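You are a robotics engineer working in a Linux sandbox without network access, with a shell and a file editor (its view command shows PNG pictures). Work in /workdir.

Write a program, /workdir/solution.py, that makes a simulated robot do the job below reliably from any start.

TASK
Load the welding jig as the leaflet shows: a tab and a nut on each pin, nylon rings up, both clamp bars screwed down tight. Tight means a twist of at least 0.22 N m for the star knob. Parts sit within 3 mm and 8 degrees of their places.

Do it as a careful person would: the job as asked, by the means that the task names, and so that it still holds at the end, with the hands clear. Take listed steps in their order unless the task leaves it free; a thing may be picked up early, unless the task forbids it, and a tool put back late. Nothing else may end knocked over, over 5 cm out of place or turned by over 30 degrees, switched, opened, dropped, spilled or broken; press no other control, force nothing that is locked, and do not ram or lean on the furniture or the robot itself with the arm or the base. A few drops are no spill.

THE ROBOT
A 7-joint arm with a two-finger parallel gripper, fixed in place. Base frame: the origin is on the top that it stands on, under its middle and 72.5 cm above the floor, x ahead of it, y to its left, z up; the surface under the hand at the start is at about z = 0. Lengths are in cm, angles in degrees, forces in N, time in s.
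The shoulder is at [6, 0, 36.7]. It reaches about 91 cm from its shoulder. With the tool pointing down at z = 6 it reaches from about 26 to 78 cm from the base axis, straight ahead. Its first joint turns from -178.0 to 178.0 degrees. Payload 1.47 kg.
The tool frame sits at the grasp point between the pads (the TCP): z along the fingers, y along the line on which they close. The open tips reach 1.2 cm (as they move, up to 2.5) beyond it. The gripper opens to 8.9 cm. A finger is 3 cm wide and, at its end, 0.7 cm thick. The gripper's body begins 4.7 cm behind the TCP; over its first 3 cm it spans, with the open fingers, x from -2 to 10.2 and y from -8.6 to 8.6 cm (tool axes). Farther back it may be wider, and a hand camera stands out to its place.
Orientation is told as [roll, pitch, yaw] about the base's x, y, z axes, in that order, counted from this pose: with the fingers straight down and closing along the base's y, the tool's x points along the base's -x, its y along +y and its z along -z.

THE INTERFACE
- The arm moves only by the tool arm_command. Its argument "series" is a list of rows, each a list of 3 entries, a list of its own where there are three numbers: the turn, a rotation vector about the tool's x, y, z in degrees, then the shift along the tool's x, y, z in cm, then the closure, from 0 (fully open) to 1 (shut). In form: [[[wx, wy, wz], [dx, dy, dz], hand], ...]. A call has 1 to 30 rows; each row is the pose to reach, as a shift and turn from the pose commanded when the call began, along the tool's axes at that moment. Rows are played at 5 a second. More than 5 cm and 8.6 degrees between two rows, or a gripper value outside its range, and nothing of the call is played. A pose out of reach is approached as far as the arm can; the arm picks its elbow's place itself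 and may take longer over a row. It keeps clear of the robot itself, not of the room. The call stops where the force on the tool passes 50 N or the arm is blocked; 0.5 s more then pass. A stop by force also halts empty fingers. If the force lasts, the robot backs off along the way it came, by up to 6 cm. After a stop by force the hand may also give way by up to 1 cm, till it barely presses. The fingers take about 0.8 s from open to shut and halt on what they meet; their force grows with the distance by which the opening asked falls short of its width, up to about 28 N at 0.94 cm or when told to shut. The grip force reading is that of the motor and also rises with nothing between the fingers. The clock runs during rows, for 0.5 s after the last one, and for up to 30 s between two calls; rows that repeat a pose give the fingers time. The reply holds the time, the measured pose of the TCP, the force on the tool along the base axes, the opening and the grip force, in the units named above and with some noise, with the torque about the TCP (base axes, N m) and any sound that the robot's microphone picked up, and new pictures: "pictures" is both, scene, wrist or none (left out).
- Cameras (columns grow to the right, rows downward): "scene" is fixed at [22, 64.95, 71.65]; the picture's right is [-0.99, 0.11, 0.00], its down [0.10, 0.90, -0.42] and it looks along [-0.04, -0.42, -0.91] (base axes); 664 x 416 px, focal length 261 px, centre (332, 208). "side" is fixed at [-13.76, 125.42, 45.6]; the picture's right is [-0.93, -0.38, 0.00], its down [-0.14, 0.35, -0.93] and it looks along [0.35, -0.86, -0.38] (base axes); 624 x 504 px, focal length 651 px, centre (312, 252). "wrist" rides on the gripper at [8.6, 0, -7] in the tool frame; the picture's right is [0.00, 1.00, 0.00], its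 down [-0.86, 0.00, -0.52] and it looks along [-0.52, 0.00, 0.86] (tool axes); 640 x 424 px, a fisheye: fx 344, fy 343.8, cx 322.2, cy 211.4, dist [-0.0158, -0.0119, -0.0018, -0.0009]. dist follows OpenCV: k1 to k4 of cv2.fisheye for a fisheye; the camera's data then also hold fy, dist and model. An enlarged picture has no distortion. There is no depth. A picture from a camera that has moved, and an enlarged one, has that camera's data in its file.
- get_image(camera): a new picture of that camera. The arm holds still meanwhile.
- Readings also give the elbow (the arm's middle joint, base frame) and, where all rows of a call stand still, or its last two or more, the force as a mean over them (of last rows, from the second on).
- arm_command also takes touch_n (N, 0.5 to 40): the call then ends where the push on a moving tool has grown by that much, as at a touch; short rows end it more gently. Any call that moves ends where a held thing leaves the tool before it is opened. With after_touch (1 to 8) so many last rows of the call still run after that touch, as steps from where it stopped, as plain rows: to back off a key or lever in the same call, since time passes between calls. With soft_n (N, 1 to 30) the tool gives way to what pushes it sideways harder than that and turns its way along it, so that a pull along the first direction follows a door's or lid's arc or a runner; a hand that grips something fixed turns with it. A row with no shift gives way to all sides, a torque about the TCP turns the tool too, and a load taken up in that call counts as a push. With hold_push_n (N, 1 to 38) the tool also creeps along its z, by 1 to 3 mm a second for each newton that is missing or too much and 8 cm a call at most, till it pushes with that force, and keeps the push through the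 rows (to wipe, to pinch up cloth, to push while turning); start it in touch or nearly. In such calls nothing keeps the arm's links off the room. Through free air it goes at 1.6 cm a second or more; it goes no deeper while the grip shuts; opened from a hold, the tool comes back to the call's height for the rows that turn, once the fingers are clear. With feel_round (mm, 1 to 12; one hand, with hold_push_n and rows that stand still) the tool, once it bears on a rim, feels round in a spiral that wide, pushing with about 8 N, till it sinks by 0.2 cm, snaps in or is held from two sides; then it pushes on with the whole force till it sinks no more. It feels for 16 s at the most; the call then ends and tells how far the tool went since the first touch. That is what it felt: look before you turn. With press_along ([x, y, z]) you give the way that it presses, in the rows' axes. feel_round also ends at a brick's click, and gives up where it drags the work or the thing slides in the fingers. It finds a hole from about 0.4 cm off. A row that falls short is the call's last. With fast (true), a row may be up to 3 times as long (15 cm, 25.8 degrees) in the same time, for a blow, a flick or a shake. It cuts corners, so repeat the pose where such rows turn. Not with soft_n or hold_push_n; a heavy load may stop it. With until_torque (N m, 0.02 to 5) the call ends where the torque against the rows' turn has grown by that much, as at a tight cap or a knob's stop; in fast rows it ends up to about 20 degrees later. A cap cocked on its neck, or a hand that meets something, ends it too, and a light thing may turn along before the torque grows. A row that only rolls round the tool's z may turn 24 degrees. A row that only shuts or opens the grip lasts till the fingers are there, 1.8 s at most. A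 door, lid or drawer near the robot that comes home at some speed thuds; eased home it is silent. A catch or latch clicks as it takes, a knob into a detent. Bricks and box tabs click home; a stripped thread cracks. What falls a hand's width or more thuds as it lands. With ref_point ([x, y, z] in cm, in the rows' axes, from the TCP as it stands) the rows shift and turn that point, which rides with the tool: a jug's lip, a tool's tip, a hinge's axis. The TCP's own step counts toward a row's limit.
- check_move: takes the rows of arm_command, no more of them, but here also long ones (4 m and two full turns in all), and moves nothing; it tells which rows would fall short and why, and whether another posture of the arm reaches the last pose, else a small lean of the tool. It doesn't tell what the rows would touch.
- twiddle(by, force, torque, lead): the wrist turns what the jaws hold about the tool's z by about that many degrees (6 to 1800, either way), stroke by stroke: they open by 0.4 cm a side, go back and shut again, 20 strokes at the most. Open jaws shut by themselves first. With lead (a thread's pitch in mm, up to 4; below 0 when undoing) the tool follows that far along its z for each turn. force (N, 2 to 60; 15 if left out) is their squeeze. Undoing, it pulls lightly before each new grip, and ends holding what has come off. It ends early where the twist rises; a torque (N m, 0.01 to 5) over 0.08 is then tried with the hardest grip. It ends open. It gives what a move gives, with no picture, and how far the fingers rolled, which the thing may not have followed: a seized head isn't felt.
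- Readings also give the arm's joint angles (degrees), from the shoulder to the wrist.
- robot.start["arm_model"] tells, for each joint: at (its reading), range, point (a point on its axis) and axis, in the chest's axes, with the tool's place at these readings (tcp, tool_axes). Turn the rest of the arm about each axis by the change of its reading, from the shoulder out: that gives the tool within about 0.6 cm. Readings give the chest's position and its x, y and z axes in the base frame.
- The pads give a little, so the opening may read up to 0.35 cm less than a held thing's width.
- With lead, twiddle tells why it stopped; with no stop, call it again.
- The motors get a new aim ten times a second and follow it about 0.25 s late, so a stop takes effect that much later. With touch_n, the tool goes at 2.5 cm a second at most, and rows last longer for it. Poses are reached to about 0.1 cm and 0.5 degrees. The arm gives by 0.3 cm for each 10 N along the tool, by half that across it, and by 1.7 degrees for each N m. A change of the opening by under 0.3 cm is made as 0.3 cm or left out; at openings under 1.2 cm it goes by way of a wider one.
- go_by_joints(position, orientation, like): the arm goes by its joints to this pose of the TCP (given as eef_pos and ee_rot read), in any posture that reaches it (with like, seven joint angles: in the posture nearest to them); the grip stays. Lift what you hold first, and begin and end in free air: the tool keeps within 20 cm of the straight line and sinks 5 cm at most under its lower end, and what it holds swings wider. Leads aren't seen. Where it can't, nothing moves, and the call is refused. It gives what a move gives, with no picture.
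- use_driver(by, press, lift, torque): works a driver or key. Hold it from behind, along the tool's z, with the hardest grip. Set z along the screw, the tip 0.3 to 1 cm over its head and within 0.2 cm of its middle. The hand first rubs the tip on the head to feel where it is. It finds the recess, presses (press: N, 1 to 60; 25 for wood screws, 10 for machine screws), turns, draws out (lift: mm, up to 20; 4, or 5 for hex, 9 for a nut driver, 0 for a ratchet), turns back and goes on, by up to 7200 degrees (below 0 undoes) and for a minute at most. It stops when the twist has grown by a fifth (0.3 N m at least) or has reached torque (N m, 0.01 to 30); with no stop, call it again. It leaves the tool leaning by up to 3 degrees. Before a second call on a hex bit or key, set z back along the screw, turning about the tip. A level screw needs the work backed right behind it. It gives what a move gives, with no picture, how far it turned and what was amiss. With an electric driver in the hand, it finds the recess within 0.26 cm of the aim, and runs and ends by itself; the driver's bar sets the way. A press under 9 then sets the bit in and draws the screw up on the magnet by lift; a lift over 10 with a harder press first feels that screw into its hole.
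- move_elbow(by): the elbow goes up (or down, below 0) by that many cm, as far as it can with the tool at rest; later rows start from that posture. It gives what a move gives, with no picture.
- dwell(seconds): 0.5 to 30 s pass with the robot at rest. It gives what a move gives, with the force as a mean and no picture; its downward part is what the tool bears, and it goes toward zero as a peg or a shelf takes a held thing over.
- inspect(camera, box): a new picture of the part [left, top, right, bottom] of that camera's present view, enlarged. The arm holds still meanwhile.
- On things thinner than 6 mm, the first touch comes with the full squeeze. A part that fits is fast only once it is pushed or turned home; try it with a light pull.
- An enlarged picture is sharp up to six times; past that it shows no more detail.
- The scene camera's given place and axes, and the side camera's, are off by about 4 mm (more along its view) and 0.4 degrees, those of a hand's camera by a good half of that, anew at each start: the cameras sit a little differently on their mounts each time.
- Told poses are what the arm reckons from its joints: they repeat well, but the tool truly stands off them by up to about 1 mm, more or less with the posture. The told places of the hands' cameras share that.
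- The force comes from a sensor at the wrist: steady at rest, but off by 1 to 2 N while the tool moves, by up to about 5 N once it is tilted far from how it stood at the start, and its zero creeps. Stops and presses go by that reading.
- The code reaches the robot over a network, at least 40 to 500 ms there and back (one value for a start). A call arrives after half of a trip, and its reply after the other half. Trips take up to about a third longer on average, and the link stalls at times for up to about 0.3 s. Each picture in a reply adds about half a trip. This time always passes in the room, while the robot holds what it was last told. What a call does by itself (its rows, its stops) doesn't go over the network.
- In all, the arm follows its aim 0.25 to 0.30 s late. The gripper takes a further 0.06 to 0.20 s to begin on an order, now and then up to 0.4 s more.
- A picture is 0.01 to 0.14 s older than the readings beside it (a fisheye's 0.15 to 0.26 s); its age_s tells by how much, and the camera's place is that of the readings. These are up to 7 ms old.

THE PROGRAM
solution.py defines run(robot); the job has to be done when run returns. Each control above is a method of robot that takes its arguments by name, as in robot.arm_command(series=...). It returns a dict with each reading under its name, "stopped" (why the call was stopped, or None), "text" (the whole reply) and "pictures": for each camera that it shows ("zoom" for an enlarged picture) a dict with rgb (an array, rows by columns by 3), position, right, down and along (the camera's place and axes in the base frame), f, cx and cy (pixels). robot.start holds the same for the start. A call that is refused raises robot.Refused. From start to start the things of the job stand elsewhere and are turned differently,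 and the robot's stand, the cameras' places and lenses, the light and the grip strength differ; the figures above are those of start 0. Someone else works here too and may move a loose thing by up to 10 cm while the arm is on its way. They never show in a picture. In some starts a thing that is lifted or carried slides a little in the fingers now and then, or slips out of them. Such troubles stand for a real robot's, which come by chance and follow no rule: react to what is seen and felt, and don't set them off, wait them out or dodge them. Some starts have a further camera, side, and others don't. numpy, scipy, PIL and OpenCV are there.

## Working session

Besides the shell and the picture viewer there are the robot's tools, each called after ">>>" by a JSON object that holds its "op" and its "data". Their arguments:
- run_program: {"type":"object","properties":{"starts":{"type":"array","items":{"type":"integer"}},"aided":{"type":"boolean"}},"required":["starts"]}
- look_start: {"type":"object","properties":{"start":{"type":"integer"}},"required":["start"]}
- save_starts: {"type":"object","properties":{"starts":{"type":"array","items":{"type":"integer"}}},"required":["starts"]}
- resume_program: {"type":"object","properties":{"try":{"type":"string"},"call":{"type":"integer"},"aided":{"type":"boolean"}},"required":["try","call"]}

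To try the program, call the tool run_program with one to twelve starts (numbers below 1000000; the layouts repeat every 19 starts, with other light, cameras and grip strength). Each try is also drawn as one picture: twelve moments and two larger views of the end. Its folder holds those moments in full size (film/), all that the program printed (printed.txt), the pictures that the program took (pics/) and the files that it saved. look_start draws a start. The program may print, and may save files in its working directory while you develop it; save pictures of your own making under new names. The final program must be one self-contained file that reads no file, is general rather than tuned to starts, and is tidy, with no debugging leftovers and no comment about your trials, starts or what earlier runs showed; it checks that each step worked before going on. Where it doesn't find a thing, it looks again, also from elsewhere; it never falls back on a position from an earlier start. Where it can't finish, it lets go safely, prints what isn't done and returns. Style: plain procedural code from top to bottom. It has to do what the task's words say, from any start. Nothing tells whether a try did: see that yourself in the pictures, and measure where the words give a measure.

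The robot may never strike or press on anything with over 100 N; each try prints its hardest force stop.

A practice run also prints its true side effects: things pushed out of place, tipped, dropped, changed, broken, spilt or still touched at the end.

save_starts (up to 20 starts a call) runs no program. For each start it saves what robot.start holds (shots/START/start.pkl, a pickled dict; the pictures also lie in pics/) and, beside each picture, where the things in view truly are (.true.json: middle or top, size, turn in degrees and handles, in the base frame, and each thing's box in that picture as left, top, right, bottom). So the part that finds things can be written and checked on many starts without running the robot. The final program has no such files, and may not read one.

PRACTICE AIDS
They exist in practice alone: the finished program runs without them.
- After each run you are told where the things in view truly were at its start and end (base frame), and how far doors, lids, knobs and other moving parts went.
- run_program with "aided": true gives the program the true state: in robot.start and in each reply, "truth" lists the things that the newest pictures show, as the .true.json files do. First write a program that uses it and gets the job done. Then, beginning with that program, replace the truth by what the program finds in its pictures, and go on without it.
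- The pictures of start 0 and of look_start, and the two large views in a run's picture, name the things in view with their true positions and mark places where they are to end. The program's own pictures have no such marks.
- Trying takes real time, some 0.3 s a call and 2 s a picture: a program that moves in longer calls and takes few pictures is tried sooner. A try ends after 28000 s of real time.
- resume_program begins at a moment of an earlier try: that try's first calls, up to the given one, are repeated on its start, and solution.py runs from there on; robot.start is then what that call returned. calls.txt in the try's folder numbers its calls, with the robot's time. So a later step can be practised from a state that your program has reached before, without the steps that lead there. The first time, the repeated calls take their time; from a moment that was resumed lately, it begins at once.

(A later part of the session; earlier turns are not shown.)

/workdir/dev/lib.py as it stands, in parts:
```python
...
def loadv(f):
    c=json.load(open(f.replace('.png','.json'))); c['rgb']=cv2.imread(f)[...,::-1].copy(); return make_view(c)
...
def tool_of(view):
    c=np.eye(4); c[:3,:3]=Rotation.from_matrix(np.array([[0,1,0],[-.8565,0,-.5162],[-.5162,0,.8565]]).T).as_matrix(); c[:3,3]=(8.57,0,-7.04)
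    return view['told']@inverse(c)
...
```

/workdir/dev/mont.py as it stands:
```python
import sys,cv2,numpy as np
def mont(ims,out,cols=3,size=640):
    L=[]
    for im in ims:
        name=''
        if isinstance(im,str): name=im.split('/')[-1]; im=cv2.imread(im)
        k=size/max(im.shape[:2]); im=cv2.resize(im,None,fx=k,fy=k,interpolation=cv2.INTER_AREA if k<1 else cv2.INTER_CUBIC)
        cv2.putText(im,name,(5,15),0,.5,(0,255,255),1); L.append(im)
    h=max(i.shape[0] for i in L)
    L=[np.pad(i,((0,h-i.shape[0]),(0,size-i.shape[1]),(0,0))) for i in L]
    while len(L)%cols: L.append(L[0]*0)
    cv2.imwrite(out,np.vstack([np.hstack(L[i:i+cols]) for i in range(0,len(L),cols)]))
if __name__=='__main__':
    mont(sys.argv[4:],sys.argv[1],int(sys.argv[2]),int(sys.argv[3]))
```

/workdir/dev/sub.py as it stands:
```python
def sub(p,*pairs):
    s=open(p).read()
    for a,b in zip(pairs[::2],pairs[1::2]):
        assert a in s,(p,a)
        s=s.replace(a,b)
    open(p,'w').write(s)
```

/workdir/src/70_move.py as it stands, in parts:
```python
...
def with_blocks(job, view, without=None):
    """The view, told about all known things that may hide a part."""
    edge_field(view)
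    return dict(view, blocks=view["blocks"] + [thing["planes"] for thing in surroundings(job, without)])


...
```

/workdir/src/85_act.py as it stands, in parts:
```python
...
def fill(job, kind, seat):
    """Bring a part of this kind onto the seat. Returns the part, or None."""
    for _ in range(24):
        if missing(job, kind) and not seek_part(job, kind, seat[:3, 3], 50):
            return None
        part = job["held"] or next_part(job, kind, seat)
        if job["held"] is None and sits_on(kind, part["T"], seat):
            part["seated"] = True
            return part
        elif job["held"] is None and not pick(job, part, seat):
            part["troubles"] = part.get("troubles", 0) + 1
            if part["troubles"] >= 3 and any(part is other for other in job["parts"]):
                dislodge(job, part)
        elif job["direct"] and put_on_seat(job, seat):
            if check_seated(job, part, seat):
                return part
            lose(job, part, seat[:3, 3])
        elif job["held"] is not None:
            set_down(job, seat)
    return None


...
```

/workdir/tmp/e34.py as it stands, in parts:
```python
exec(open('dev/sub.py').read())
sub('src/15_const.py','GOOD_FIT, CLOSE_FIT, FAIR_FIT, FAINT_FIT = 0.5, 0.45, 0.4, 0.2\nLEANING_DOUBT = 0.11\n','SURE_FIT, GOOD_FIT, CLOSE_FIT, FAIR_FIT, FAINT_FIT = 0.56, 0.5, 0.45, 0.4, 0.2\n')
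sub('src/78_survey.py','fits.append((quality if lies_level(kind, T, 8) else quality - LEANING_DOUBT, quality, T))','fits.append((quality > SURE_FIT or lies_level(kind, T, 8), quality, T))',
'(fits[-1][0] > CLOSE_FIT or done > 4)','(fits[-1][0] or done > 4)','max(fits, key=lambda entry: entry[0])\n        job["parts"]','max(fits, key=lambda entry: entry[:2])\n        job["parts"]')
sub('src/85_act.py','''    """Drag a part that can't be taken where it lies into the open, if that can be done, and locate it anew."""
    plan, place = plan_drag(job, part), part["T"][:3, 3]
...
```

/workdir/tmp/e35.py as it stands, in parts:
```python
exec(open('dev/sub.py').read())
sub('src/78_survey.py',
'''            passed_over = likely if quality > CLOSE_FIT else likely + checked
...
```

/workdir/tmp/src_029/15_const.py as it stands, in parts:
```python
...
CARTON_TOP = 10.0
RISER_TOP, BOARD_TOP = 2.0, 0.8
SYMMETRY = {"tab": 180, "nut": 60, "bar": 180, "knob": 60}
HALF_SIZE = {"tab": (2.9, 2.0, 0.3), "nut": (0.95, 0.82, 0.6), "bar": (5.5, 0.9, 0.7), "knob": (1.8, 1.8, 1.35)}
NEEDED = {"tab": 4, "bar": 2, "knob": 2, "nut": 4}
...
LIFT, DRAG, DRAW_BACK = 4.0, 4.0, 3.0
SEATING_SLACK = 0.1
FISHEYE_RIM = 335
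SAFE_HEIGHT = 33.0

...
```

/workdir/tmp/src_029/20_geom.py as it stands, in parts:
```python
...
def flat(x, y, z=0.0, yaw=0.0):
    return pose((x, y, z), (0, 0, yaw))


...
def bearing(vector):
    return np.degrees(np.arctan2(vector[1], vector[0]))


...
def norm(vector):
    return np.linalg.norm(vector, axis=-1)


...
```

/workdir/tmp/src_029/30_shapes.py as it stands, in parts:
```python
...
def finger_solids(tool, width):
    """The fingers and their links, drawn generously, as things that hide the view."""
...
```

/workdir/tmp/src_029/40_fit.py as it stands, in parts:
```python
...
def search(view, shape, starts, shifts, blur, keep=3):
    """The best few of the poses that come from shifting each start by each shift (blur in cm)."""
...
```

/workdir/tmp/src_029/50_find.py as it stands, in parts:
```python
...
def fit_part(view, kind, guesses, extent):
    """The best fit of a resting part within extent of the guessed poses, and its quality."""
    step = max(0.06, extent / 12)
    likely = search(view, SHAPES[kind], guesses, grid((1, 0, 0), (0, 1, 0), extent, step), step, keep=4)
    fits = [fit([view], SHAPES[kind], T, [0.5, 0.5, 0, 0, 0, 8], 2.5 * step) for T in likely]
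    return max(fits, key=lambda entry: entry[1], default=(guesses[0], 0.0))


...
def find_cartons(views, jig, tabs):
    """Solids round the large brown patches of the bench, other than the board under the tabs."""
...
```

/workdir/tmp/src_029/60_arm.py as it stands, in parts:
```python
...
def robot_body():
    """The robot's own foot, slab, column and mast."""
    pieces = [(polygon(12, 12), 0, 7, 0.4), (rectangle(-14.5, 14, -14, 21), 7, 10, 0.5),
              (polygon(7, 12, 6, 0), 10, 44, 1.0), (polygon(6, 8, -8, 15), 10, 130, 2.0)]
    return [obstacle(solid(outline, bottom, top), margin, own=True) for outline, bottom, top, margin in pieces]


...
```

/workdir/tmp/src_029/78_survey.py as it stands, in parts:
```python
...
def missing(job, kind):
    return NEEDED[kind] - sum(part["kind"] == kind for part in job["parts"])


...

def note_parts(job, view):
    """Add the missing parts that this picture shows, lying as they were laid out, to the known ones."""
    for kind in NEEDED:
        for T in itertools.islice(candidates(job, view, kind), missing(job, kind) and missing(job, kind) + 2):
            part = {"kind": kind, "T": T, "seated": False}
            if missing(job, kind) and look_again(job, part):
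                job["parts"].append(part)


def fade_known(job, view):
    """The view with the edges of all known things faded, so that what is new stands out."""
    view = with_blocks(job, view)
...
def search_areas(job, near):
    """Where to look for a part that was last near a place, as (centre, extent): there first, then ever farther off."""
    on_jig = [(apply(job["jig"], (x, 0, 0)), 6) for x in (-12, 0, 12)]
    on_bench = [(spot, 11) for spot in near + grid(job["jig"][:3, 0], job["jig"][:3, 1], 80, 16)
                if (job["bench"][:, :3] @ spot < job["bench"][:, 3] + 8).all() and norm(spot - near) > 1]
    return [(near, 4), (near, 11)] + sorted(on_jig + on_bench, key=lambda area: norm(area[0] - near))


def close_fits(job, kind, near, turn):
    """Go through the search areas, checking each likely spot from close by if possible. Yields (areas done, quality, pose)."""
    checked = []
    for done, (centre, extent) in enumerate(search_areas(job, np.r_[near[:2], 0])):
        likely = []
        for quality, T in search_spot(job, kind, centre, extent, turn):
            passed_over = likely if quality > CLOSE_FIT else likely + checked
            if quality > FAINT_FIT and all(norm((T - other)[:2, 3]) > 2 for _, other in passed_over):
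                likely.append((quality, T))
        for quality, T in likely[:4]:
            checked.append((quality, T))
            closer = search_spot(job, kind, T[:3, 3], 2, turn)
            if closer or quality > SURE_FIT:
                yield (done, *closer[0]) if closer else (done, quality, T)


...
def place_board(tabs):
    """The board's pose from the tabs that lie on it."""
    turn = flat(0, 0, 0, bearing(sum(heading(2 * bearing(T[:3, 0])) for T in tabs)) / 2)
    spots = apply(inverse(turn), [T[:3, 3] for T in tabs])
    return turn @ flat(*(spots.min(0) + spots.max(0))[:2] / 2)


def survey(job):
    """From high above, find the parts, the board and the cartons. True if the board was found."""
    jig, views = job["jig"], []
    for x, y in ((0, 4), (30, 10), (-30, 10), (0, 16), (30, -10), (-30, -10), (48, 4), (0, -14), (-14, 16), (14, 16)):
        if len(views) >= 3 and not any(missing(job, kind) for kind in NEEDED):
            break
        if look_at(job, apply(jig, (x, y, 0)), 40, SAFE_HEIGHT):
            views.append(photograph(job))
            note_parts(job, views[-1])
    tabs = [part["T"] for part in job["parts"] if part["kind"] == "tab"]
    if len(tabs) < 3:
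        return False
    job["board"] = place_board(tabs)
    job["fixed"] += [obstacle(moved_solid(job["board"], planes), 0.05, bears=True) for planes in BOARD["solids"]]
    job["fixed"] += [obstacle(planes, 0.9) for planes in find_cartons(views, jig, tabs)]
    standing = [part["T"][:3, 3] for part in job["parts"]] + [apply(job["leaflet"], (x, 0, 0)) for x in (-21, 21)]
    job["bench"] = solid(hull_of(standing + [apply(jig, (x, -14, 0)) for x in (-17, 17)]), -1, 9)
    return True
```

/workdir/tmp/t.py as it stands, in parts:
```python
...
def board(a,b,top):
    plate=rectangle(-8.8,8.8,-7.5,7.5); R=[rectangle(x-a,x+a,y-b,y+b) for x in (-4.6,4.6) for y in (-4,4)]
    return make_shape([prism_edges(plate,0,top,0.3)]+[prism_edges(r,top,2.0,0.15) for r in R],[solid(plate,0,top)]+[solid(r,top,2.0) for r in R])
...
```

View /workdir/runs/031_start57/film.png

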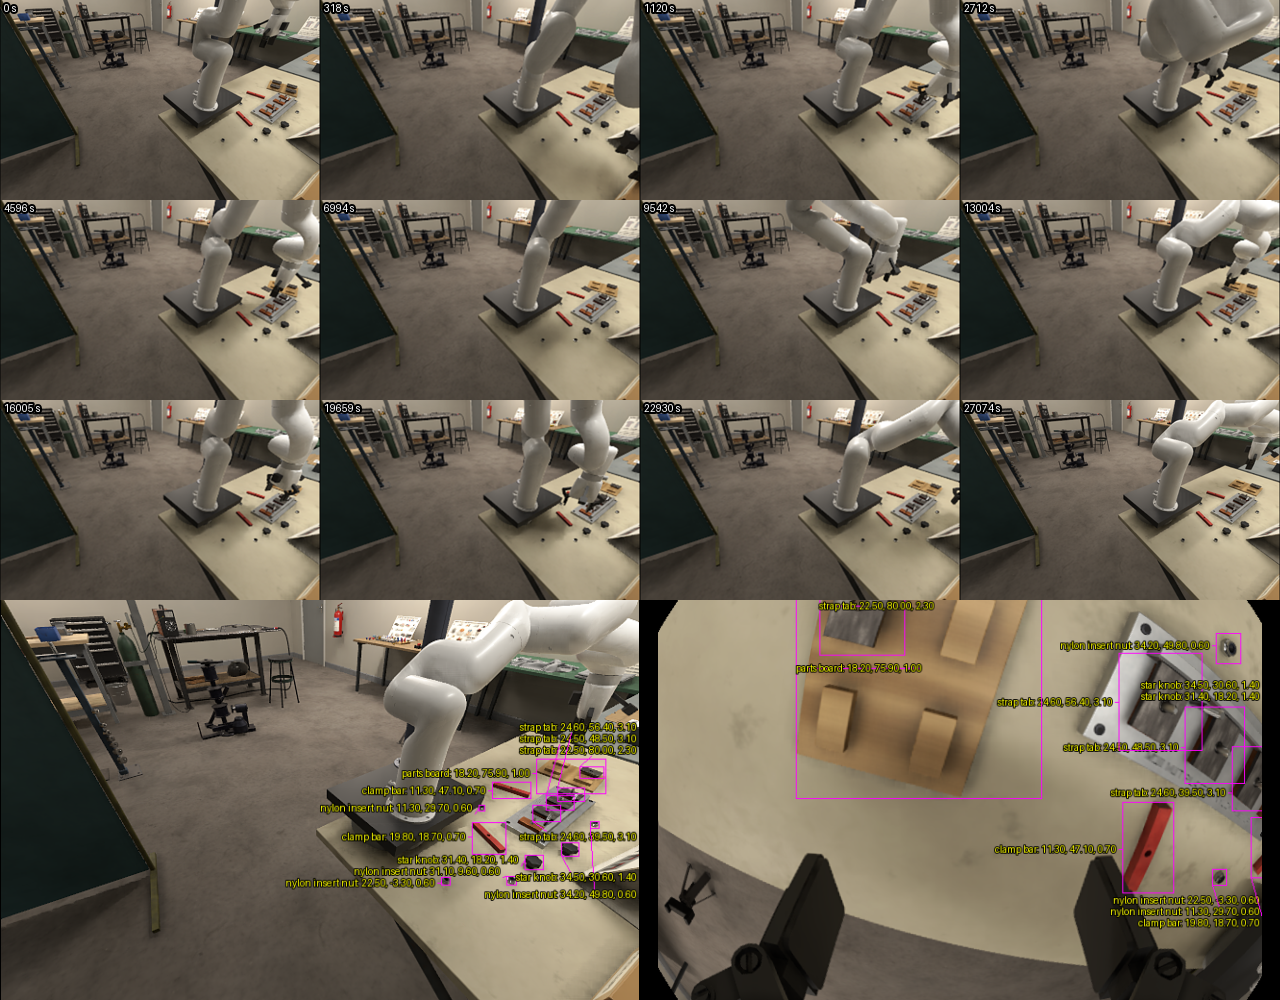

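```bash
cd /workdir; ls runs/031_start57/pics | grep png | sed -n 1,60p | tr '\n' ' '; cat sheet.py | head -30
```

```text
000_scene.png 000_side.png 000_wrist.png 003_zoom.png 007_wrist.png 011_zoom.png 014_zoom.png 018_zoom.png 021_zoom.png 025_wrist.png 026_zoom.png 027_zoom.png 028_zoom.png 029_zoom.png 030_zoom.png 031_zoom.png 032_zoom.png 034_zoom.png 035_zoom.png 038_wrist.png 039_zoom.png 041_zoom.png 042_zoom.png 046_wrist.png 057_zoom.png 067_zoom.png 068_zoom.png 076_zoom.png 077_zoom.png 081_zoom.png 091_zoom.png 1000_zoom.png 1004_zoom.png 1007_zoom.png 1010_zoom.png 1014_zoom.png 1017_zoom.png 1020_zoom.png 1024_zoom.png 1027_zoom.png 102_zoom.png 1030_zoom.png 1034_zoom.png 1039_zoom.png 1042_zoom.png 1046_zoom.png 1049_zoom.png 1052_zoom.png 1056_zoom.png 1059_zoom.png 1062_zoom.png 1066_zoom.png 1069_zoom.png 1072_zoom.png 1076_zoom.png 1079_zoom.png 1082_zoom.png 1086_zoom.png 1090_zoom.png 1093_zoom.png import pickle, numpy as np, cv2, json
for cam in ['scene','wrist','side']:
    ims=[]
    for s in range(19):
        d=pickle.load(open(f'shots/{s}/start.pkl','rb'))
        p=d['pictures'].get(cam)
        im=np.zeros((424,664,3),np.uint8)
        if p is not None:
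            r=p['rgb']; k=min(424/r.shape[0],664/r.shape[1]); r=cv2.resize(r,None,fx=k,fy=k); im[:r.shape[0],:r.shape[1]]=r
            print(s,cam,p['rgb'].shape,np.round(p['position'],1),p['f'],p.get('model'),p.get('dist'), d['eef_pos'] if cam=='wrist' else '')
        cv2.putText(im,str(s),(10,30),0,1,(255,255,0),2)
        ims.append(im)
    ims.append(ims[0]*0)
    for part,(a,b) in enumerate([(0,9),(9,20)]):
        L=ims[a:b]
        while len(L)%3: L.append(ims[0]*0)
        cv2.imwrite(f'tmp/sheet_{cam}{part}.png',np.vstack([np.hstack(L[i:i+3]) for i in range(0,len(L),3)])[...,::-1])
```

```bash
cd /workdir; python3 - <<'E'
import glob,os,cv2,numpy as np,json
fs=sorted(glob.glob('runs/031_start57/pics/*.png'),key=lambda f:int(os.path.basename(f).split('_')[0]))
fs=[f for f in fs if 38<=int(os.path.basename(f).split('_')[0])<=215]
print([os.path.basename(f) for f in fs])
sel=[f for f in fs if int(os.path.basename(f).split('_')[0]) in (38,57) or int(os.path.basename(f).split('_')[0])>=81][:24]
ims=[]
for f in sel:
    im=cv2.imread(f); k=min(300/im.shape[0],300/im.shape[1]); im=cv2.resize(im,None,fx=k,fy=k,interpolation=cv2.INTER_AREA)
    c=np.zeros((300,300,3),np.uint8); c[:im.shape[0],:im.shape[1]]=im
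    cv2.putText(c,os.path.basename(f)[:-4],(5,20),0,0.6,(0,255,255),2); ims.append(c)
while len(ims)%6: ims.append(ims[0]*0)
cv2.imwrite('tmp/s57.png',np.vstack([np.hstack(ims[i:i+6]) for i in range(0,len(ims),6)]))
E
```

```text
['038_wrist.png', '039_zoom.png', '041_zoom.png', '042_zoom.png', '046_wrist.png', '057_zoom.png', '067_zoom.png', '068_zoom.png', '076_zoom.png', '077_zoom.png', '081_zoom.png', '091_zoom.png', '102_zoom.png', '112_zoom.png', '113_zoom.png', '121_zoom.png', '122_zoom.png', '126_zoom.png', '142_zoom.png', '154_zoom.png', '161_zoom.png', '164_zoom.png', '168_zoom.png', '172_zoom.png', '177_zoom.png', '181_zoom.png', '185_zoom.png', '188_zoom.png', '192_zoom.png', '195_zoom.png', '199_zoom.png', '202_zoom.png', '206_zoom.png', '209_zoom.png']
```

View /workdir/tmp/s57.png

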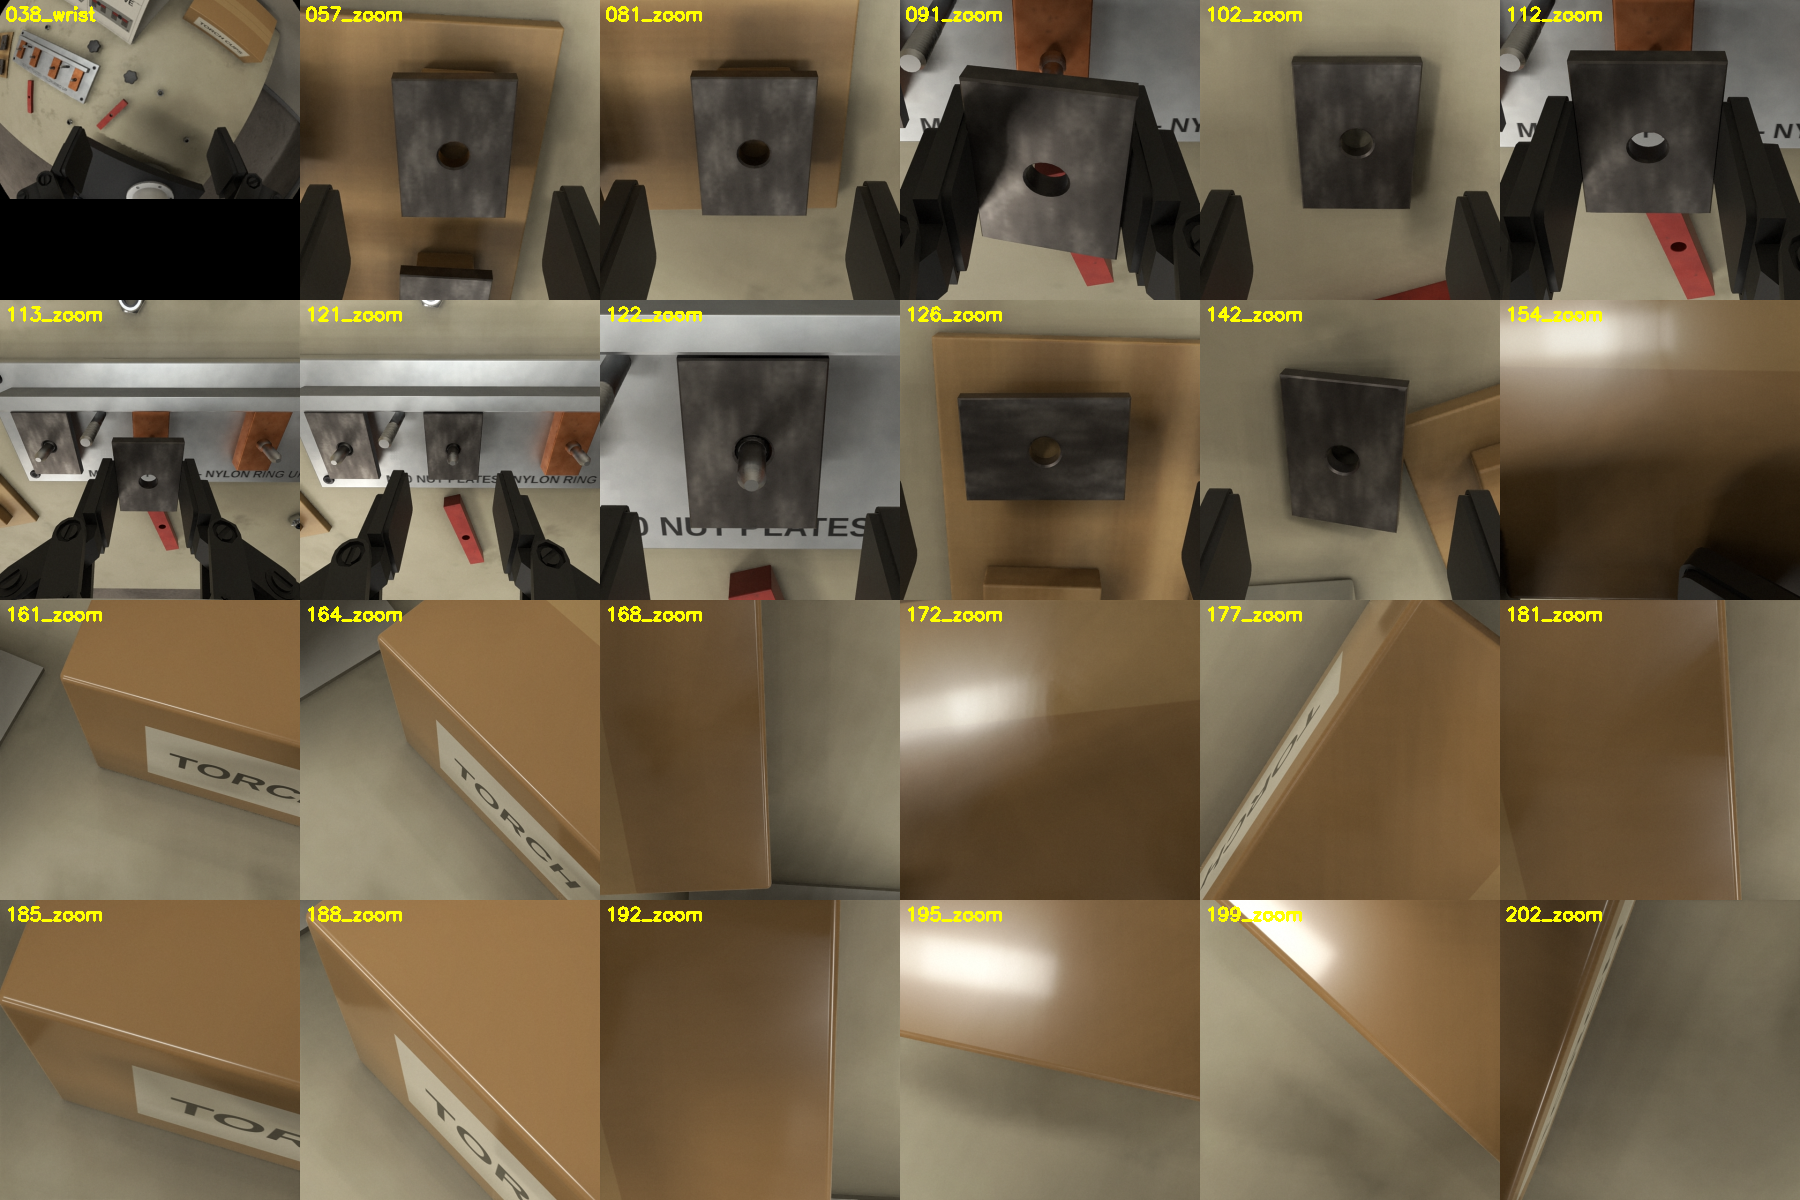

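```bash
cd /workdir; python3 - <<'E'
import glob,os,cv2,numpy as np,json
fs=sorted(glob.glob('runs/031_start57/pics/*.png'),key=lambda f:int(os.path.basename(f).split('_')[0]))
sel=[f for f in fs if 25<=int(os.path.basename(f).split('_')[0])<=46]
z=[f for f in sel if 'zoom' in f]; w=[f for f in sel if 'wrist' in f]
def lab(c,f): cv2.putText(c,os.path.basename(f)[:-4],(5,20),0,0.6,(0,255,255),2); return c
top=np.hstack([lab(cv2.imread(f),f) for f in w])
ims=[lab(cv2.resize(cv2.imread(f),(320,320)),f) for f in z]
while len(ims)%6: ims.append(ims[0]*0)
cv2.imwrite('tmp/s57.png',np.vstack([top]+[np.hstack(ims[i:i+6]) for i in range(0,len(ims),6)]))
E
cat src/50_find.py
```

```text
# ---------------------------------------------------------------- finding things

def plan_view(view, centre, extent, cell, z):
    """The picture redrawn from above on the level z: colours, where they are valid, and the points."""
    ticks = np.arange(-extent, extent + cell / 2, cell)
    points = np.stack(np.broadcast_arrays(centre[0] + ticks, centre[1] + ticks[:, None], z), -1)
    pixels = project(view, points)
    ahead = (points - view["T"][:3, 3]) @ view["T"][:3, 2] > 0
    return sample(view["rgb"].astype(np.float32), pixels) + 4, in_picture(view, pixels) & ahead, points


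def warmth_of(colour):
    return (colour[..., 0] - colour[..., 2]) / colour.sum(-1)


def is_red(colour):
    return colour @ (1, -2, 1) > 0.09 * colour.sum(-1)


def spot_jig(view):
    """Rough pose of the jig from its four copper pads on a grey plate, and how clear that pattern is."""
    cell = 0.5
    colour, valid, points = plan_view(view, (25, 0), 70, cell, PAD_TOP)
    warmth = cv2.blur(warmth_of(colour), (3, 3))
    on_pad, between = np.where(valid, warmth, -1), np.where(valid, warmth, 1)
    best = (-1, None)
    for yaw in range(0, 180, 3):
        def shifted(image, x, y):
            return np.roll(image, -np.round(apply(flat(0, 0, 0, yaw), (x, y, 0))[1::-1] / cell).astype(int), (0, 1))

        pads = [np.maximum(shifted(on_pad, x, -1.5), shifted(on_pad, x, 1.5)) for x in PINS]
        middles = sum(shifted(on_pad, x, y) for x in PINS for y in (-2, 2)) / 8
        gaps = [shifted(between, x, 0) for x in (-15.5, -8.5, -1, 1, 8.5, 15.5)]
        score = 0.7 * np.min(pads, 0) + 0.3 * middles - np.max(gaps, 0)
        if score.max() > best[0]:
            best = (score.max(), flat(*points.reshape(-1, 3)[score.argmax(), :2], 0, yaw))
    return best


def response(field, offsets, tangents):
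    """How well edge points at these pixel offsets, with these tangents, agree with an edge field at each pixel."""
    spots = np.round(offsets).astype(int)
    half = np.abs(spots).max()
    kernel = np.zeros((2 * half + 1, 2 * half + 1, 2), np.float32)
    np.add.at(kernel, (spots[:, 1] + half, spots[:, 0] + half), -doubled(tangents) / len(spots))
    return sum(cv2.filter2D(field[..., i], -1, kernel[..., i], borderType=cv2.BORDER_CONSTANT) for i in (0, 1))


def yaw_span(kind, rest):
    """The turn after which a part that lies in this way looks the same again."""
    return SYMMETRY[kind] if SYMMETRY[kind] == 180 or abs(rest[2, 2]) > 0.9 else 360


def likely_places(view, kind, rest, centre, extent):
    """Poses at which the outline of a part, lying in this way, stands out in the picture: (score, pose)."""
    shape, cell, top = SHAPES[kind], 0.15, rest[2, 3] + 0.8 * HALF_SIZE[kind][2]
    colour, valid, points = plan_view(view, centre, extent, cell, top)
    field = edge_field({"rgb": colour, "valid": valid}, 1.0) * valid[..., None]
    starts = [flat(0, 0, 0, yaw) @ rest for yaw in np.arange(0, yaw_span(kind, rest), min(15, 22 / HALF_SIZE[kind][0]))]
    best, choice = np.zeros(valid.shape, np.float32), np.zeros(valid.shape, int)
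    for index, T in enumerate(starts):
        edges = facing_edges(shape, T, (0, 0, 300))
        edges = edges[norm(edges[:, 3:] @ T[:2, :3].T) > 0.7]
        score = response(field, apply(T, edges[:, :3])[:, :2] / cell, unit(edges[:, 3:] @ T[:2, :3].T))
        choice[score > best] = index
        best = np.maximum(best, score)
    peaks = np.argwhere((best == ndimage.maximum_filter(best, int(2.4 * HALF_SIZE[kind][1] / cell))) & (best > 0.25))
    return [(best[i, j], flat(*points[i, j, :2]) @ starts[choice[i, j]]) for i, j in peaks]


def attitudes(kind, any_lean):
    """Turns in which a part may lie: on a level surface, or also leaning on something."""
    if not any_lean:
        leans = [pose(turn=turn_of(rest)) for rest in RESTS[kind]]
    elif SYMMETRY[kind] == 60:
        leans = [pose(turn=(lean, 0, 0)) @ flat(0, 0, 0, spin) for lean in range(0, 181, 18) for spin in (0, 20, 40)]
    else:
        pitches, rolls = LEANS[kind]
        leans = [pose(turn=(0, pitch, 0)) @ pose(turn=(roll, 0, 0)) for pitch in pitches for roll in rolls]
    step = min(20, 24 / HALF_SIZE[kind][0])
    return [flat(0, 0, 0, yaw) @ lean for lean in leans for yaw in np.arange(0, yaw_span(kind, lean), step)]


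def likely_poses(views, kind, centre, extent, any_lean):
    """The poses near the centre at which a part's edges stand out in all the views together, the best first."""
    shape, level, fine = SHAPES[kind], centre[2] + 0.5, 0.05
    cell = 0.15 if kind == "nut" else 0.25
    span = extent + 6
    ticks = np.arange(-extent, extent + cell / 2, cell)
    places = np.stack(np.meshgrid(centre[0] + ticks, centre[1] + ticks, np.arange(0.3, 7.5, 2 * cell)), -1)

    def on_level(view, points):
        eye = view["T"][:3, 3]
        return (eye[:2] + (points - eye)[..., :2] * (eye[2] - level) / (eye[2] - points[..., 2:]) - centre[:2] + span) / cell

    fields, spots = [], []
    for view in views:
        colour, valid, points = plan_view(view, centre, span, fine, level)
        field = edge_field({"rgb": colour, "valid": valid}) * (valid * sample(view["novelty"], project(view, points)))[..., None]
        every = round(cell / fine)
        fields.append(cv2.GaussianBlur(field.astype(np.float32), (0, 0), 0.7 * every)[::every, ::every])
        spots.append(on_level(view, places).astype(np.float32).reshape(len(ticks), -1, 2))
    ranked = []
    for turn in attitudes(kind, any_lean):
        T, score = pose((*centre[:2], level)) @ turn, 0
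        for view, field, where in zip(views, fields, spots):
            edges = facing_edges(shape, T, view["T"][:3, 3])
            at = on_level(view, apply(T, edges[:, :3]))
            along = unit(on_level(view, apply(T, edges[:, :3] + 0.01 * edges[:, 3:])) - at)
            score = score + cv2.remap(response(field, at - span / cell, along), where, None, cv2.INTER_LINEAR)
        above_bench = places[..., 2] + apply(turn, shape["edges"][:, :3])[:, 2].min() > -1.2 * cell
        score = score.reshape(places.shape[:3]) * above_bench
        best = score.max(2)
        peaks = np.argwhere(best == ndimage.maximum_filter(best, round(2.5 / cell)))
        for i, j in sorted(peaks, key=lambda peak: -best[tuple(peak)])[:12]:
            ranked.append((best[i, j], pose(places[i, j, score[i, j].argmax()]) @ turn))
    return [T for _, T in sorted(ranked, key=lambda entry: -entry[0])]


def has_colour_of(view, kind, T):
    """Bars are red, knobs are black, tabs and nuts are grey."""
    x, y, z = 0.6 * np.array(HALF_SIZE[kind])
    colour = np.median(sample(view["rgb"], project(view, apply(T, box_points((-x, x), (-y, y), (z, z), 0.4)))), 0) + 4.0
    if kind == "bar" or is_red(colour):
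        return kind == "bar" and is_red(colour)
    if kind == "knob":
        return colour.sum() < 0.55 * np.percentile(view["rgb"][::8, ::8].sum(2), 75)
    return kind == "nut" or warmth_of(colour) < 0.23


def fit_part(view, kind, guesses, extent):
    """The best fit of a resting part within extent of the guessed poses, and its quality."""
    step = max(0.06, extent / 12)
    likely = search(view, SHAPES[kind], guesses, grid((1, 0, 0), (0, 1, 0), extent, step), step, keep=4)
    fits = [fit([view], SHAPES[kind], T, [0.5, 0.5, 0, 0, 0, 8], 2.5 * step) for T in likely]
    return max(fits, key=lambda entry: entry[1], default=(guesses[0], 0.0))


def fit_leaflet(view, jig):
    """The pose of the leaflet that stands behind the jig, and the quality of the fit."""
    starts = [jig @ flat(0, 22, 0, yaw) for yaw in np.arange(-30, 31, 2)]
    likely = search(view, LEAFLET, starts, grid(jig[:3, 0], jig[:3, 1], 13, 0.5), 0.35, keep=4)
    return max((fit([view], LEAFLET, T, [1, 1, 0.2, 0, 0, 3], 0.7) for T in likely), key=lambda entry: entry[1], default=(jig, 0))


def find_cartons(views, jig, tabs):
    """Solids round the large brown patches of the bench, other than the board under the tabs."""
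    cell, brown = 0.5, False
    for view in views:
        colour, valid, points = plan_view(view, jig[:3, 3], 70, cell, 0)
        warmth = cv2.blur(warmth_of(colour), (3, 3))
        bench = np.median(warmth[valid & (norm(points - view["T"][:3, 3]) < view["T"][2, 3] + 8)])
        brown = brown | ndimage.binary_opening(valid & (warmth > bench + 0.08) & ~is_red(colour), np.ones((3, 3)))
    for T in tabs:
        brown &= norm((points - T[:3, 3])[..., :2]) > 7
    brown &= (np.abs(apply(inverse(jig), points)[..., :2]) > (PLATE[0] + 2, PLATE[2] + 2)).any(-1)
    labels, count = ndimage.label(ndimage.binary_closing(brown, np.ones((7, 7))))
    patches = [points[labels == label] for label in range(1, count + 1)]
    return [solid(hull_of(patch), 0, CARTON_TOP) for patch in patches if len(patch) * cell ** 2 > 90]
```

View /workdir/tmp/s57.png

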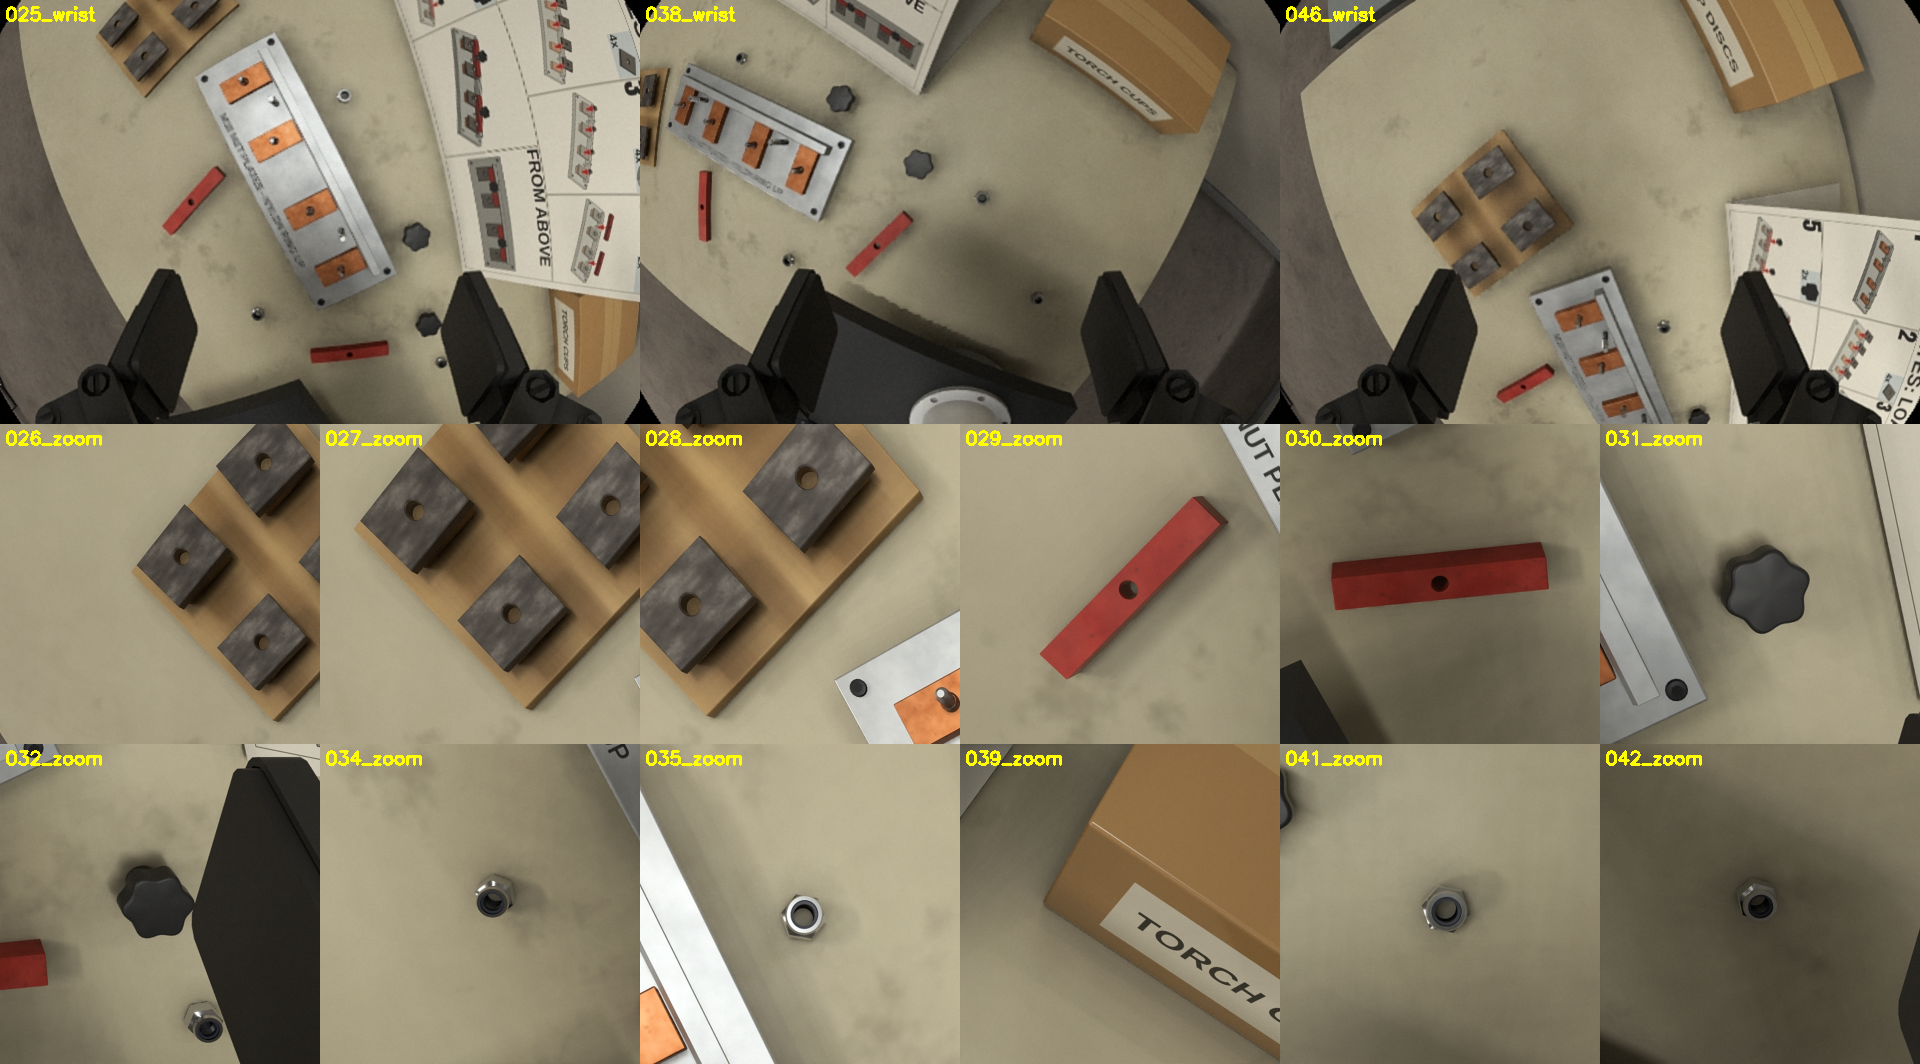

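```bash
cd /workdir; cat dev/lib.py; python3 - <<'E'
import glob,re,collections,numpy as np
Q=collections.defaultdict(list); n=0; R=[]
for f in sorted(glob.glob('runs/0[12]*/log.txt')):
    L=open(f).read().split('\n')
    a=[i for i,l in enumerate(L) if '> survey' in l]; b=[i for i,l in enumerate(L) if '< survey' in l]
    if not a or not b: continue
    n+=1; tabs=[]
    for i in range(a[0],b[0]):
        m=re.search(r'fit_part view\d+ (\w+) .*=> \(\[([-\d.]+) ([-\d.]+) [-\d.]+ \| az ([-\d.]+) .*\], ([\d.]+)\)',L[i])
        if m:
            ok='True' in L[i+1]; Q[m[1],ok].append((float(m[5]),f.split('/')[1]))
            if ok and m[1]=='tab': tabs.append([float(m[2]),float(m[3]),float(m[4])])
    if len(tabs)==4:
        t=np.array(tabs); d=np.sort(np.linalg.norm(t[:,None,:2]-t[None,:,:2],axis=2),1)[:,1:]
        R.append((d[:,0].min(),d[:,0].max(),d[:,2].max(),np.abs((t[:,None,2]-t[None,:,2]+90)%180-90).max()))
print(n,'surveys')
for k in sorted(Q):
    q=sorted(Q[k]); print(k,len(q),'low',q[:6] if k[1] else '', 'high',q[-4:] if not k[1] else '', np.percentile([x[0] for x in q],[5,50,95]))
print(np.array(R).min(0),np.array(R).max(0))
E
```

```text
import glob,json,pickle,os,time
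for _f in sorted(glob.glob('/workdir/src/*.py')): exec(compile(open(_f).read(),_f,'exec'))
import sys; sys.path.insert(0,'/workdir/dev')
from mont import mont
np.set_printoptions(precision=2,suppress=True,linewidth=160)
def loadv(f):
    c=json.load(open(f.replace('.png','.json'))); c['rgb']=cv2.imread(f)[...,::-1].copy(); return make_view(c)
def draw(view,shape,T,im=None,col=(0,255,0),k=1,gamma=0.7):
    if im is None:
        im=(255*(view['rgb'][...,::-1]/255.)**gamma).astype(np.uint8).copy()
        if k!=1: im=cv2.resize(im,None,fx=k,fy=k,interpolation=cv2.INTER_CUBIC)
    e=seen_edges(view,shape,T)
    for p in project(view,apply(T,e[:,:3])): cv2.circle(im,tuple(int(x) for x in np.round(((p+.5)*k-.5)*16)),14,col,-1,cv2.LINE_AA,4)
    return im
def tool_of(view):
    c=np.eye(4); c[:3,:3]=Rotation.from_matrix(np.array([[0,1,0],[-.8565,0,-.5162],[-.5162,0,.8565]]).T).as_matrix(); c[:3,3]=(8.57,0,-7.04)
    return view['told']@inverse(c)
def truth(s):
    T={}
    for f in glob.glob(f'/workdir/shots/{s}/pics/*.true.json'):
        for t in json.load(open(f))['things']: T[(t['name'],tuple(t['centre']))]=t
    return list(T.values())
def loadp(f):
    v=pickle.load(open(f,'rb')); v['rgb']=cv2.imdecode(v.pop('png'),1)[...,::-1].copy(); return v
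def survey_views(run):
    J,e=pickle.load(open(f'runs/{run}/cal.pkl','rb')); L=[]
    for i in range(2,8):
        v=loadp(f'runs/{run}/v{i:03d}.pkl')
        if v['dist'] is not None: L.append(v)
    return J,e,L
RUNS={0:'009_start0',5:'009_start5',**{s:f'010_start{s}' for s in (1,3,7,9,11,14,17,18)}}
def loadjob(run):
    job=pickle.load(open(f'runs/{run}/job.pkl','rb')); job.setdefault('bumped',False)
    for o in job['fixed']: o.setdefault('bears',o['margin']==0.05)
    return job
83 surveys
('bar', False) 19 low  high [(0.86, '013_start0'), (0.86, '013_start10'), (0.88, '013_start10'), (0.93, '013_start3')] [0.612 0.81  0.885]
('bar', True) 148 low [(0.64, '014_start7'), (0.66, '014_start11'), (0.67, '016_start17'), (0.68, '015_start17'), (0.69, '018_start28'), (0.7, '017_start23')] high  [0.7035 0.87   0.93  ]
('knob', False) 22 low  high [(0.73, '013_start3'), (0.73, '013_start8'), (0.77, '013_start11'), (0.78, '012_start2')] [0.43  0.66  0.768]
('knob', True) 148 low [(0.53, '015_start16'), (0.54, '014_start11'), (0.56, '025_start48'), (0.57, '025_start48'), (0.57, '026_start48'), (0.58, '026_start48')] high  [0.61 0.7  0.79]
('nut', False) 56 low  high [(0.71, '013_start0'), (0.71, '013_start10'), (0.72, '013_start10'), (0.75, '013_start10')] [0.4275 0.61   0.71  ]
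('nut', True) 296 low [(0.5, '017_start14'), (0.51, '018_start24'), (0.51, '019_start0'), (0.51, '021_start0'), (0.51, '025_start52'), (0.52, '015_start17')] high  [0.56 0.68 0.73]
('tab', False) 105 low  high [(0.79, '013_start0'), (0.85, '012_start2'), (0.85, '013_start11'), (0.9, '013_start11')] [0.32  0.49  0.772]
('tab', True) 296 low [(0.51, '014_start5'), (0.51, '016_start17'), (0.52, '014_start5'), (0.52, '015_start13'), (0.55, '014_start4'), (0.55, '015_start17')] high  [0.6  0.72 0.83]
[ 7.60623429  7.68023437 12.01014987  4.1       ] [ 8.1051897   8.22453038 12.36133083  6.6       ]
```

```bash
cd /workdir; cat runs/031_start57/pics/039_zoom.json | head -c 700; echo; cat runs/031_start57/pics/038_wrist.json | head -c 700; echo; grep -h "find_cartons" runs/02[5-8]*/log.txt | sed -E 's/.*=> //' | sort | uniq -c | head
```

```text
{"position": [35.2, 14.66, 42.63], "right": [0.4482, -0.8939, 0.0012], "down": [-0.8801, -0.4411, 0.1757], "along": [-0.1566, -0.0799, -0.9845], "f": 1469.2, "cx": -154.4, "cy": 1136.8, "age_s": 0.232}
{"position": [35.2, 14.66, 42.64], "right": [0.4481, -0.894, 0.0013], "down": [-0.8802, -0.441, 0.1757], "along": [-0.1565, -0.0799, -0.9845], "f": 344.0, "cx": 322.2, "cy": 211.4, "fy": 343.8, "dist": [-0.0158, -0.0119, -0.0018, -0.0009], "model": "fisheye", "age_s": 0.227}
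      2 (array(11, 4), array(18, 4)) 
      1 (array(12, 4), array(16, 4)) 
      2 (array(13, 4), array(17, 4)) 
      1 (array(14, 4), array(15, 4)) 
      1 (array(14, 4), array(16, 4)) 
      1 (array(14, 4), array(17, 4)) 
      1 (array(14, 4), array(19, 4)) 
      1 (array(15, 4), array(16, 4)) 
      1 (array(15, 4), array(17, 4)) 
      2 (array(16, 4), array(12, 4)) 
```

```bash
cd /workdir; python3 - <<'E'
import glob,re
D=[]
for f in sorted(glob.glob('runs/0[12]*/log.txt')):
    t=0;t0=None
    for l in open(f):
        m=re.match(r'\s*\. t(\d+) ',l)
        if m: t=int(m[1])
        elif '> fill' in l: t0=t; k=l.split()[2]
        elif '< fill' in l and t0 is not None: D.append((t-t0,k,'None' not in l,f.split('/')[1]))
print(sorted(D,reverse=True)[:12])
exec(open('dev/sub.py').read())
sub('src/78_survey.py','''def note_parts(job, view):
''','''def on_one_board(first, second):
    """True if two tabs lie as near to each other and as parallel as they do on their board."""
    return norm((first - second)[:2, 3]) < BOARD_SPAN and abs(first[:3, 0] @ second[:3, 0]) > np.cos(np.radians(15))


def drop_stray_tabs(job):
    """Once tabs are seen side by side, forget what was taken for a tab elsewhere."""
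    tabs = [part for part in job["parts"] if part["kind"] == "tab"]
    group = max(([other for other in tabs if on_one_board(tab["T"], other["T"])] for tab in tabs), key=len, default=[])
    if len(group) > 1:
        job["parts"] = group + [part for part in job["parts"] if part["kind"] != "tab"]


def note_parts(job, view):
''','''                job["parts"].append(part)


def fade_known''','''                job["parts"].append(part)
                drop_stray_tabs(job)


def fade_known''','''    for done, (centre, extent) in enumerate(search_areas(job, np.r_[near[:2], 0])):
        likely = []
''','''    for done, (centre, extent) in enumerate(search_areas(job, np.r_[near[:2], 0])):
        if job["reply"]["clock"] > job["search until"]:
            return
        likely = []
''','''    if len(tabs) < 3:
''','''    if len(tabs) < 3 or not all(on_one_board(tabs[0], T) for T in tabs):
''')
sub('src/85_act.py','''    """Bring a part of this kind onto the seat. Returns the part, or None."""
''','''    """Bring a part of this kind onto the seat. Returns the part, or None."""
    job["search until"] = job["reply"]["clock"] + SEARCH_SECONDS
''')
sub('src/15_const.py','''RISER_TOP, BOARD_TOP = 2.0, 0.8
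''','''RISER_TOP, BOARD_TOP, BOARD_SPAN = 2.0, 0.8, 14.0
''','''SEATING_SLACK = 0.1
''','''SEATING_SLACK = 0.1
SEARCH_SECONDS = 3600
''')
E
cat > tmp/replay57.py <<'E'
exec(open('dev/lib.py').read())
d='runs/031_start57/pics/'
def V(n):
    v=loadv(d+n+'.png'); v['blocks']=finger_solids(tool_of(v),8.9); return v
job={'jig':flat(24.55,44,0,-90),'parts':[],'held':None,'fixed':robot_body()}
cur=[None]
def look_again(job,part):
    T,q=fit_part(with_blocks(job,cur[0],part),part['kind'],[part['T']],0.5); part['T']=T
    print('  candidate',part['kind'],T[:3,3],round(bearing(T[:3,0])),round(q,2)); return True
views=[]
for n in ('025_wrist','038_wrist','046_wrist'):
    cur[0]=V(n); views.append(cur[0]); note_parts(job,cur[0]); print(n,[p['T'][:2,3].round(1).tolist() for p in job['parts'] if p['kind']=='tab'],{k:missing(job,k) for k in NEEDED})
tabs=[p['T'] for p in job['parts'] if p['kind']=='tab']; B=place_board(tabs); print(B[:3,3],bearing(B[:3,0]),len(find_cartons(views,job['jig'],tabs)))
E
timeout 200 python3 tmp/replay57.py
```

```text
[(5547, 'nut', False, '018_start26'), (3165, 'nut', False, '018_start28'), (2703, 'knob', True, '018_start29'), (2280, 'bar', False, '028_start20'), (2203, 'bar', False, '020_start28'), (2166, 'knob', False, '020_start29'), (2102, 'bar', False, '020_start25'), (2066, 'nut', True, '018_start29'), (2007, 'bar', False, '020_start32'), (1775, 'tab', False, '018_start27'), (1753, 'knob', False, '018_start25'), (1705, 'nut', True, '018_start26')]
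  candidate tab [12.2  75.73  2.3 ] 17 0.66
  candidate tab [14.29 67.95  2.3 ] 14 0.6
  candidate tab [23.14 70.41  2.3 ] 18 0.65
  candidate bar [11.14 47.34  0.7 ] 17 0.71
  candidate bar [19.66 18.66  0.7 ] 159 0.85
  candidate knob [34.57 30.6   1.35] -4 0.83
  candidate knob [31.4  18.13  1.35] 40 0.84
  candidate nut [11.12 29.89  0.6 ] 20 0.46
  candidate nut [54.61 29.02  0.6 ] 9 0.44
  candidate nut [62.19 16.49  0.6 ] 46 0.4
  candidate nut [60.43 13.87  0.6 ] 46 0.39
025_wrist [[12.2, 75.7], [14.3, 67.9], [23.1, 70.4]] {'tab': 1, 'bar': 0, 'knob': 0, 'nut': 0}
  candidate tab [53.06 10.68  2.3 ] 85 0.52
038_wrist [[12.2, 75.7], [14.3, 67.9], [23.1, 70.4]] {'tab': 1, 'bar': 0, 'knob': 0, 'nut': 0}
  candidate tab [20.98 77.89  2.3 ] 13 0.65
046_wrist [[12.2, 75.7], [14.3, 67.9], [23.1, 70.4], [21.0, 77.9]] {'tab': 0, 'bar': 0, 'knob': 0, 'nut': 0}
[17.63 73.06  0.  ] 15.625173710384583 2
```

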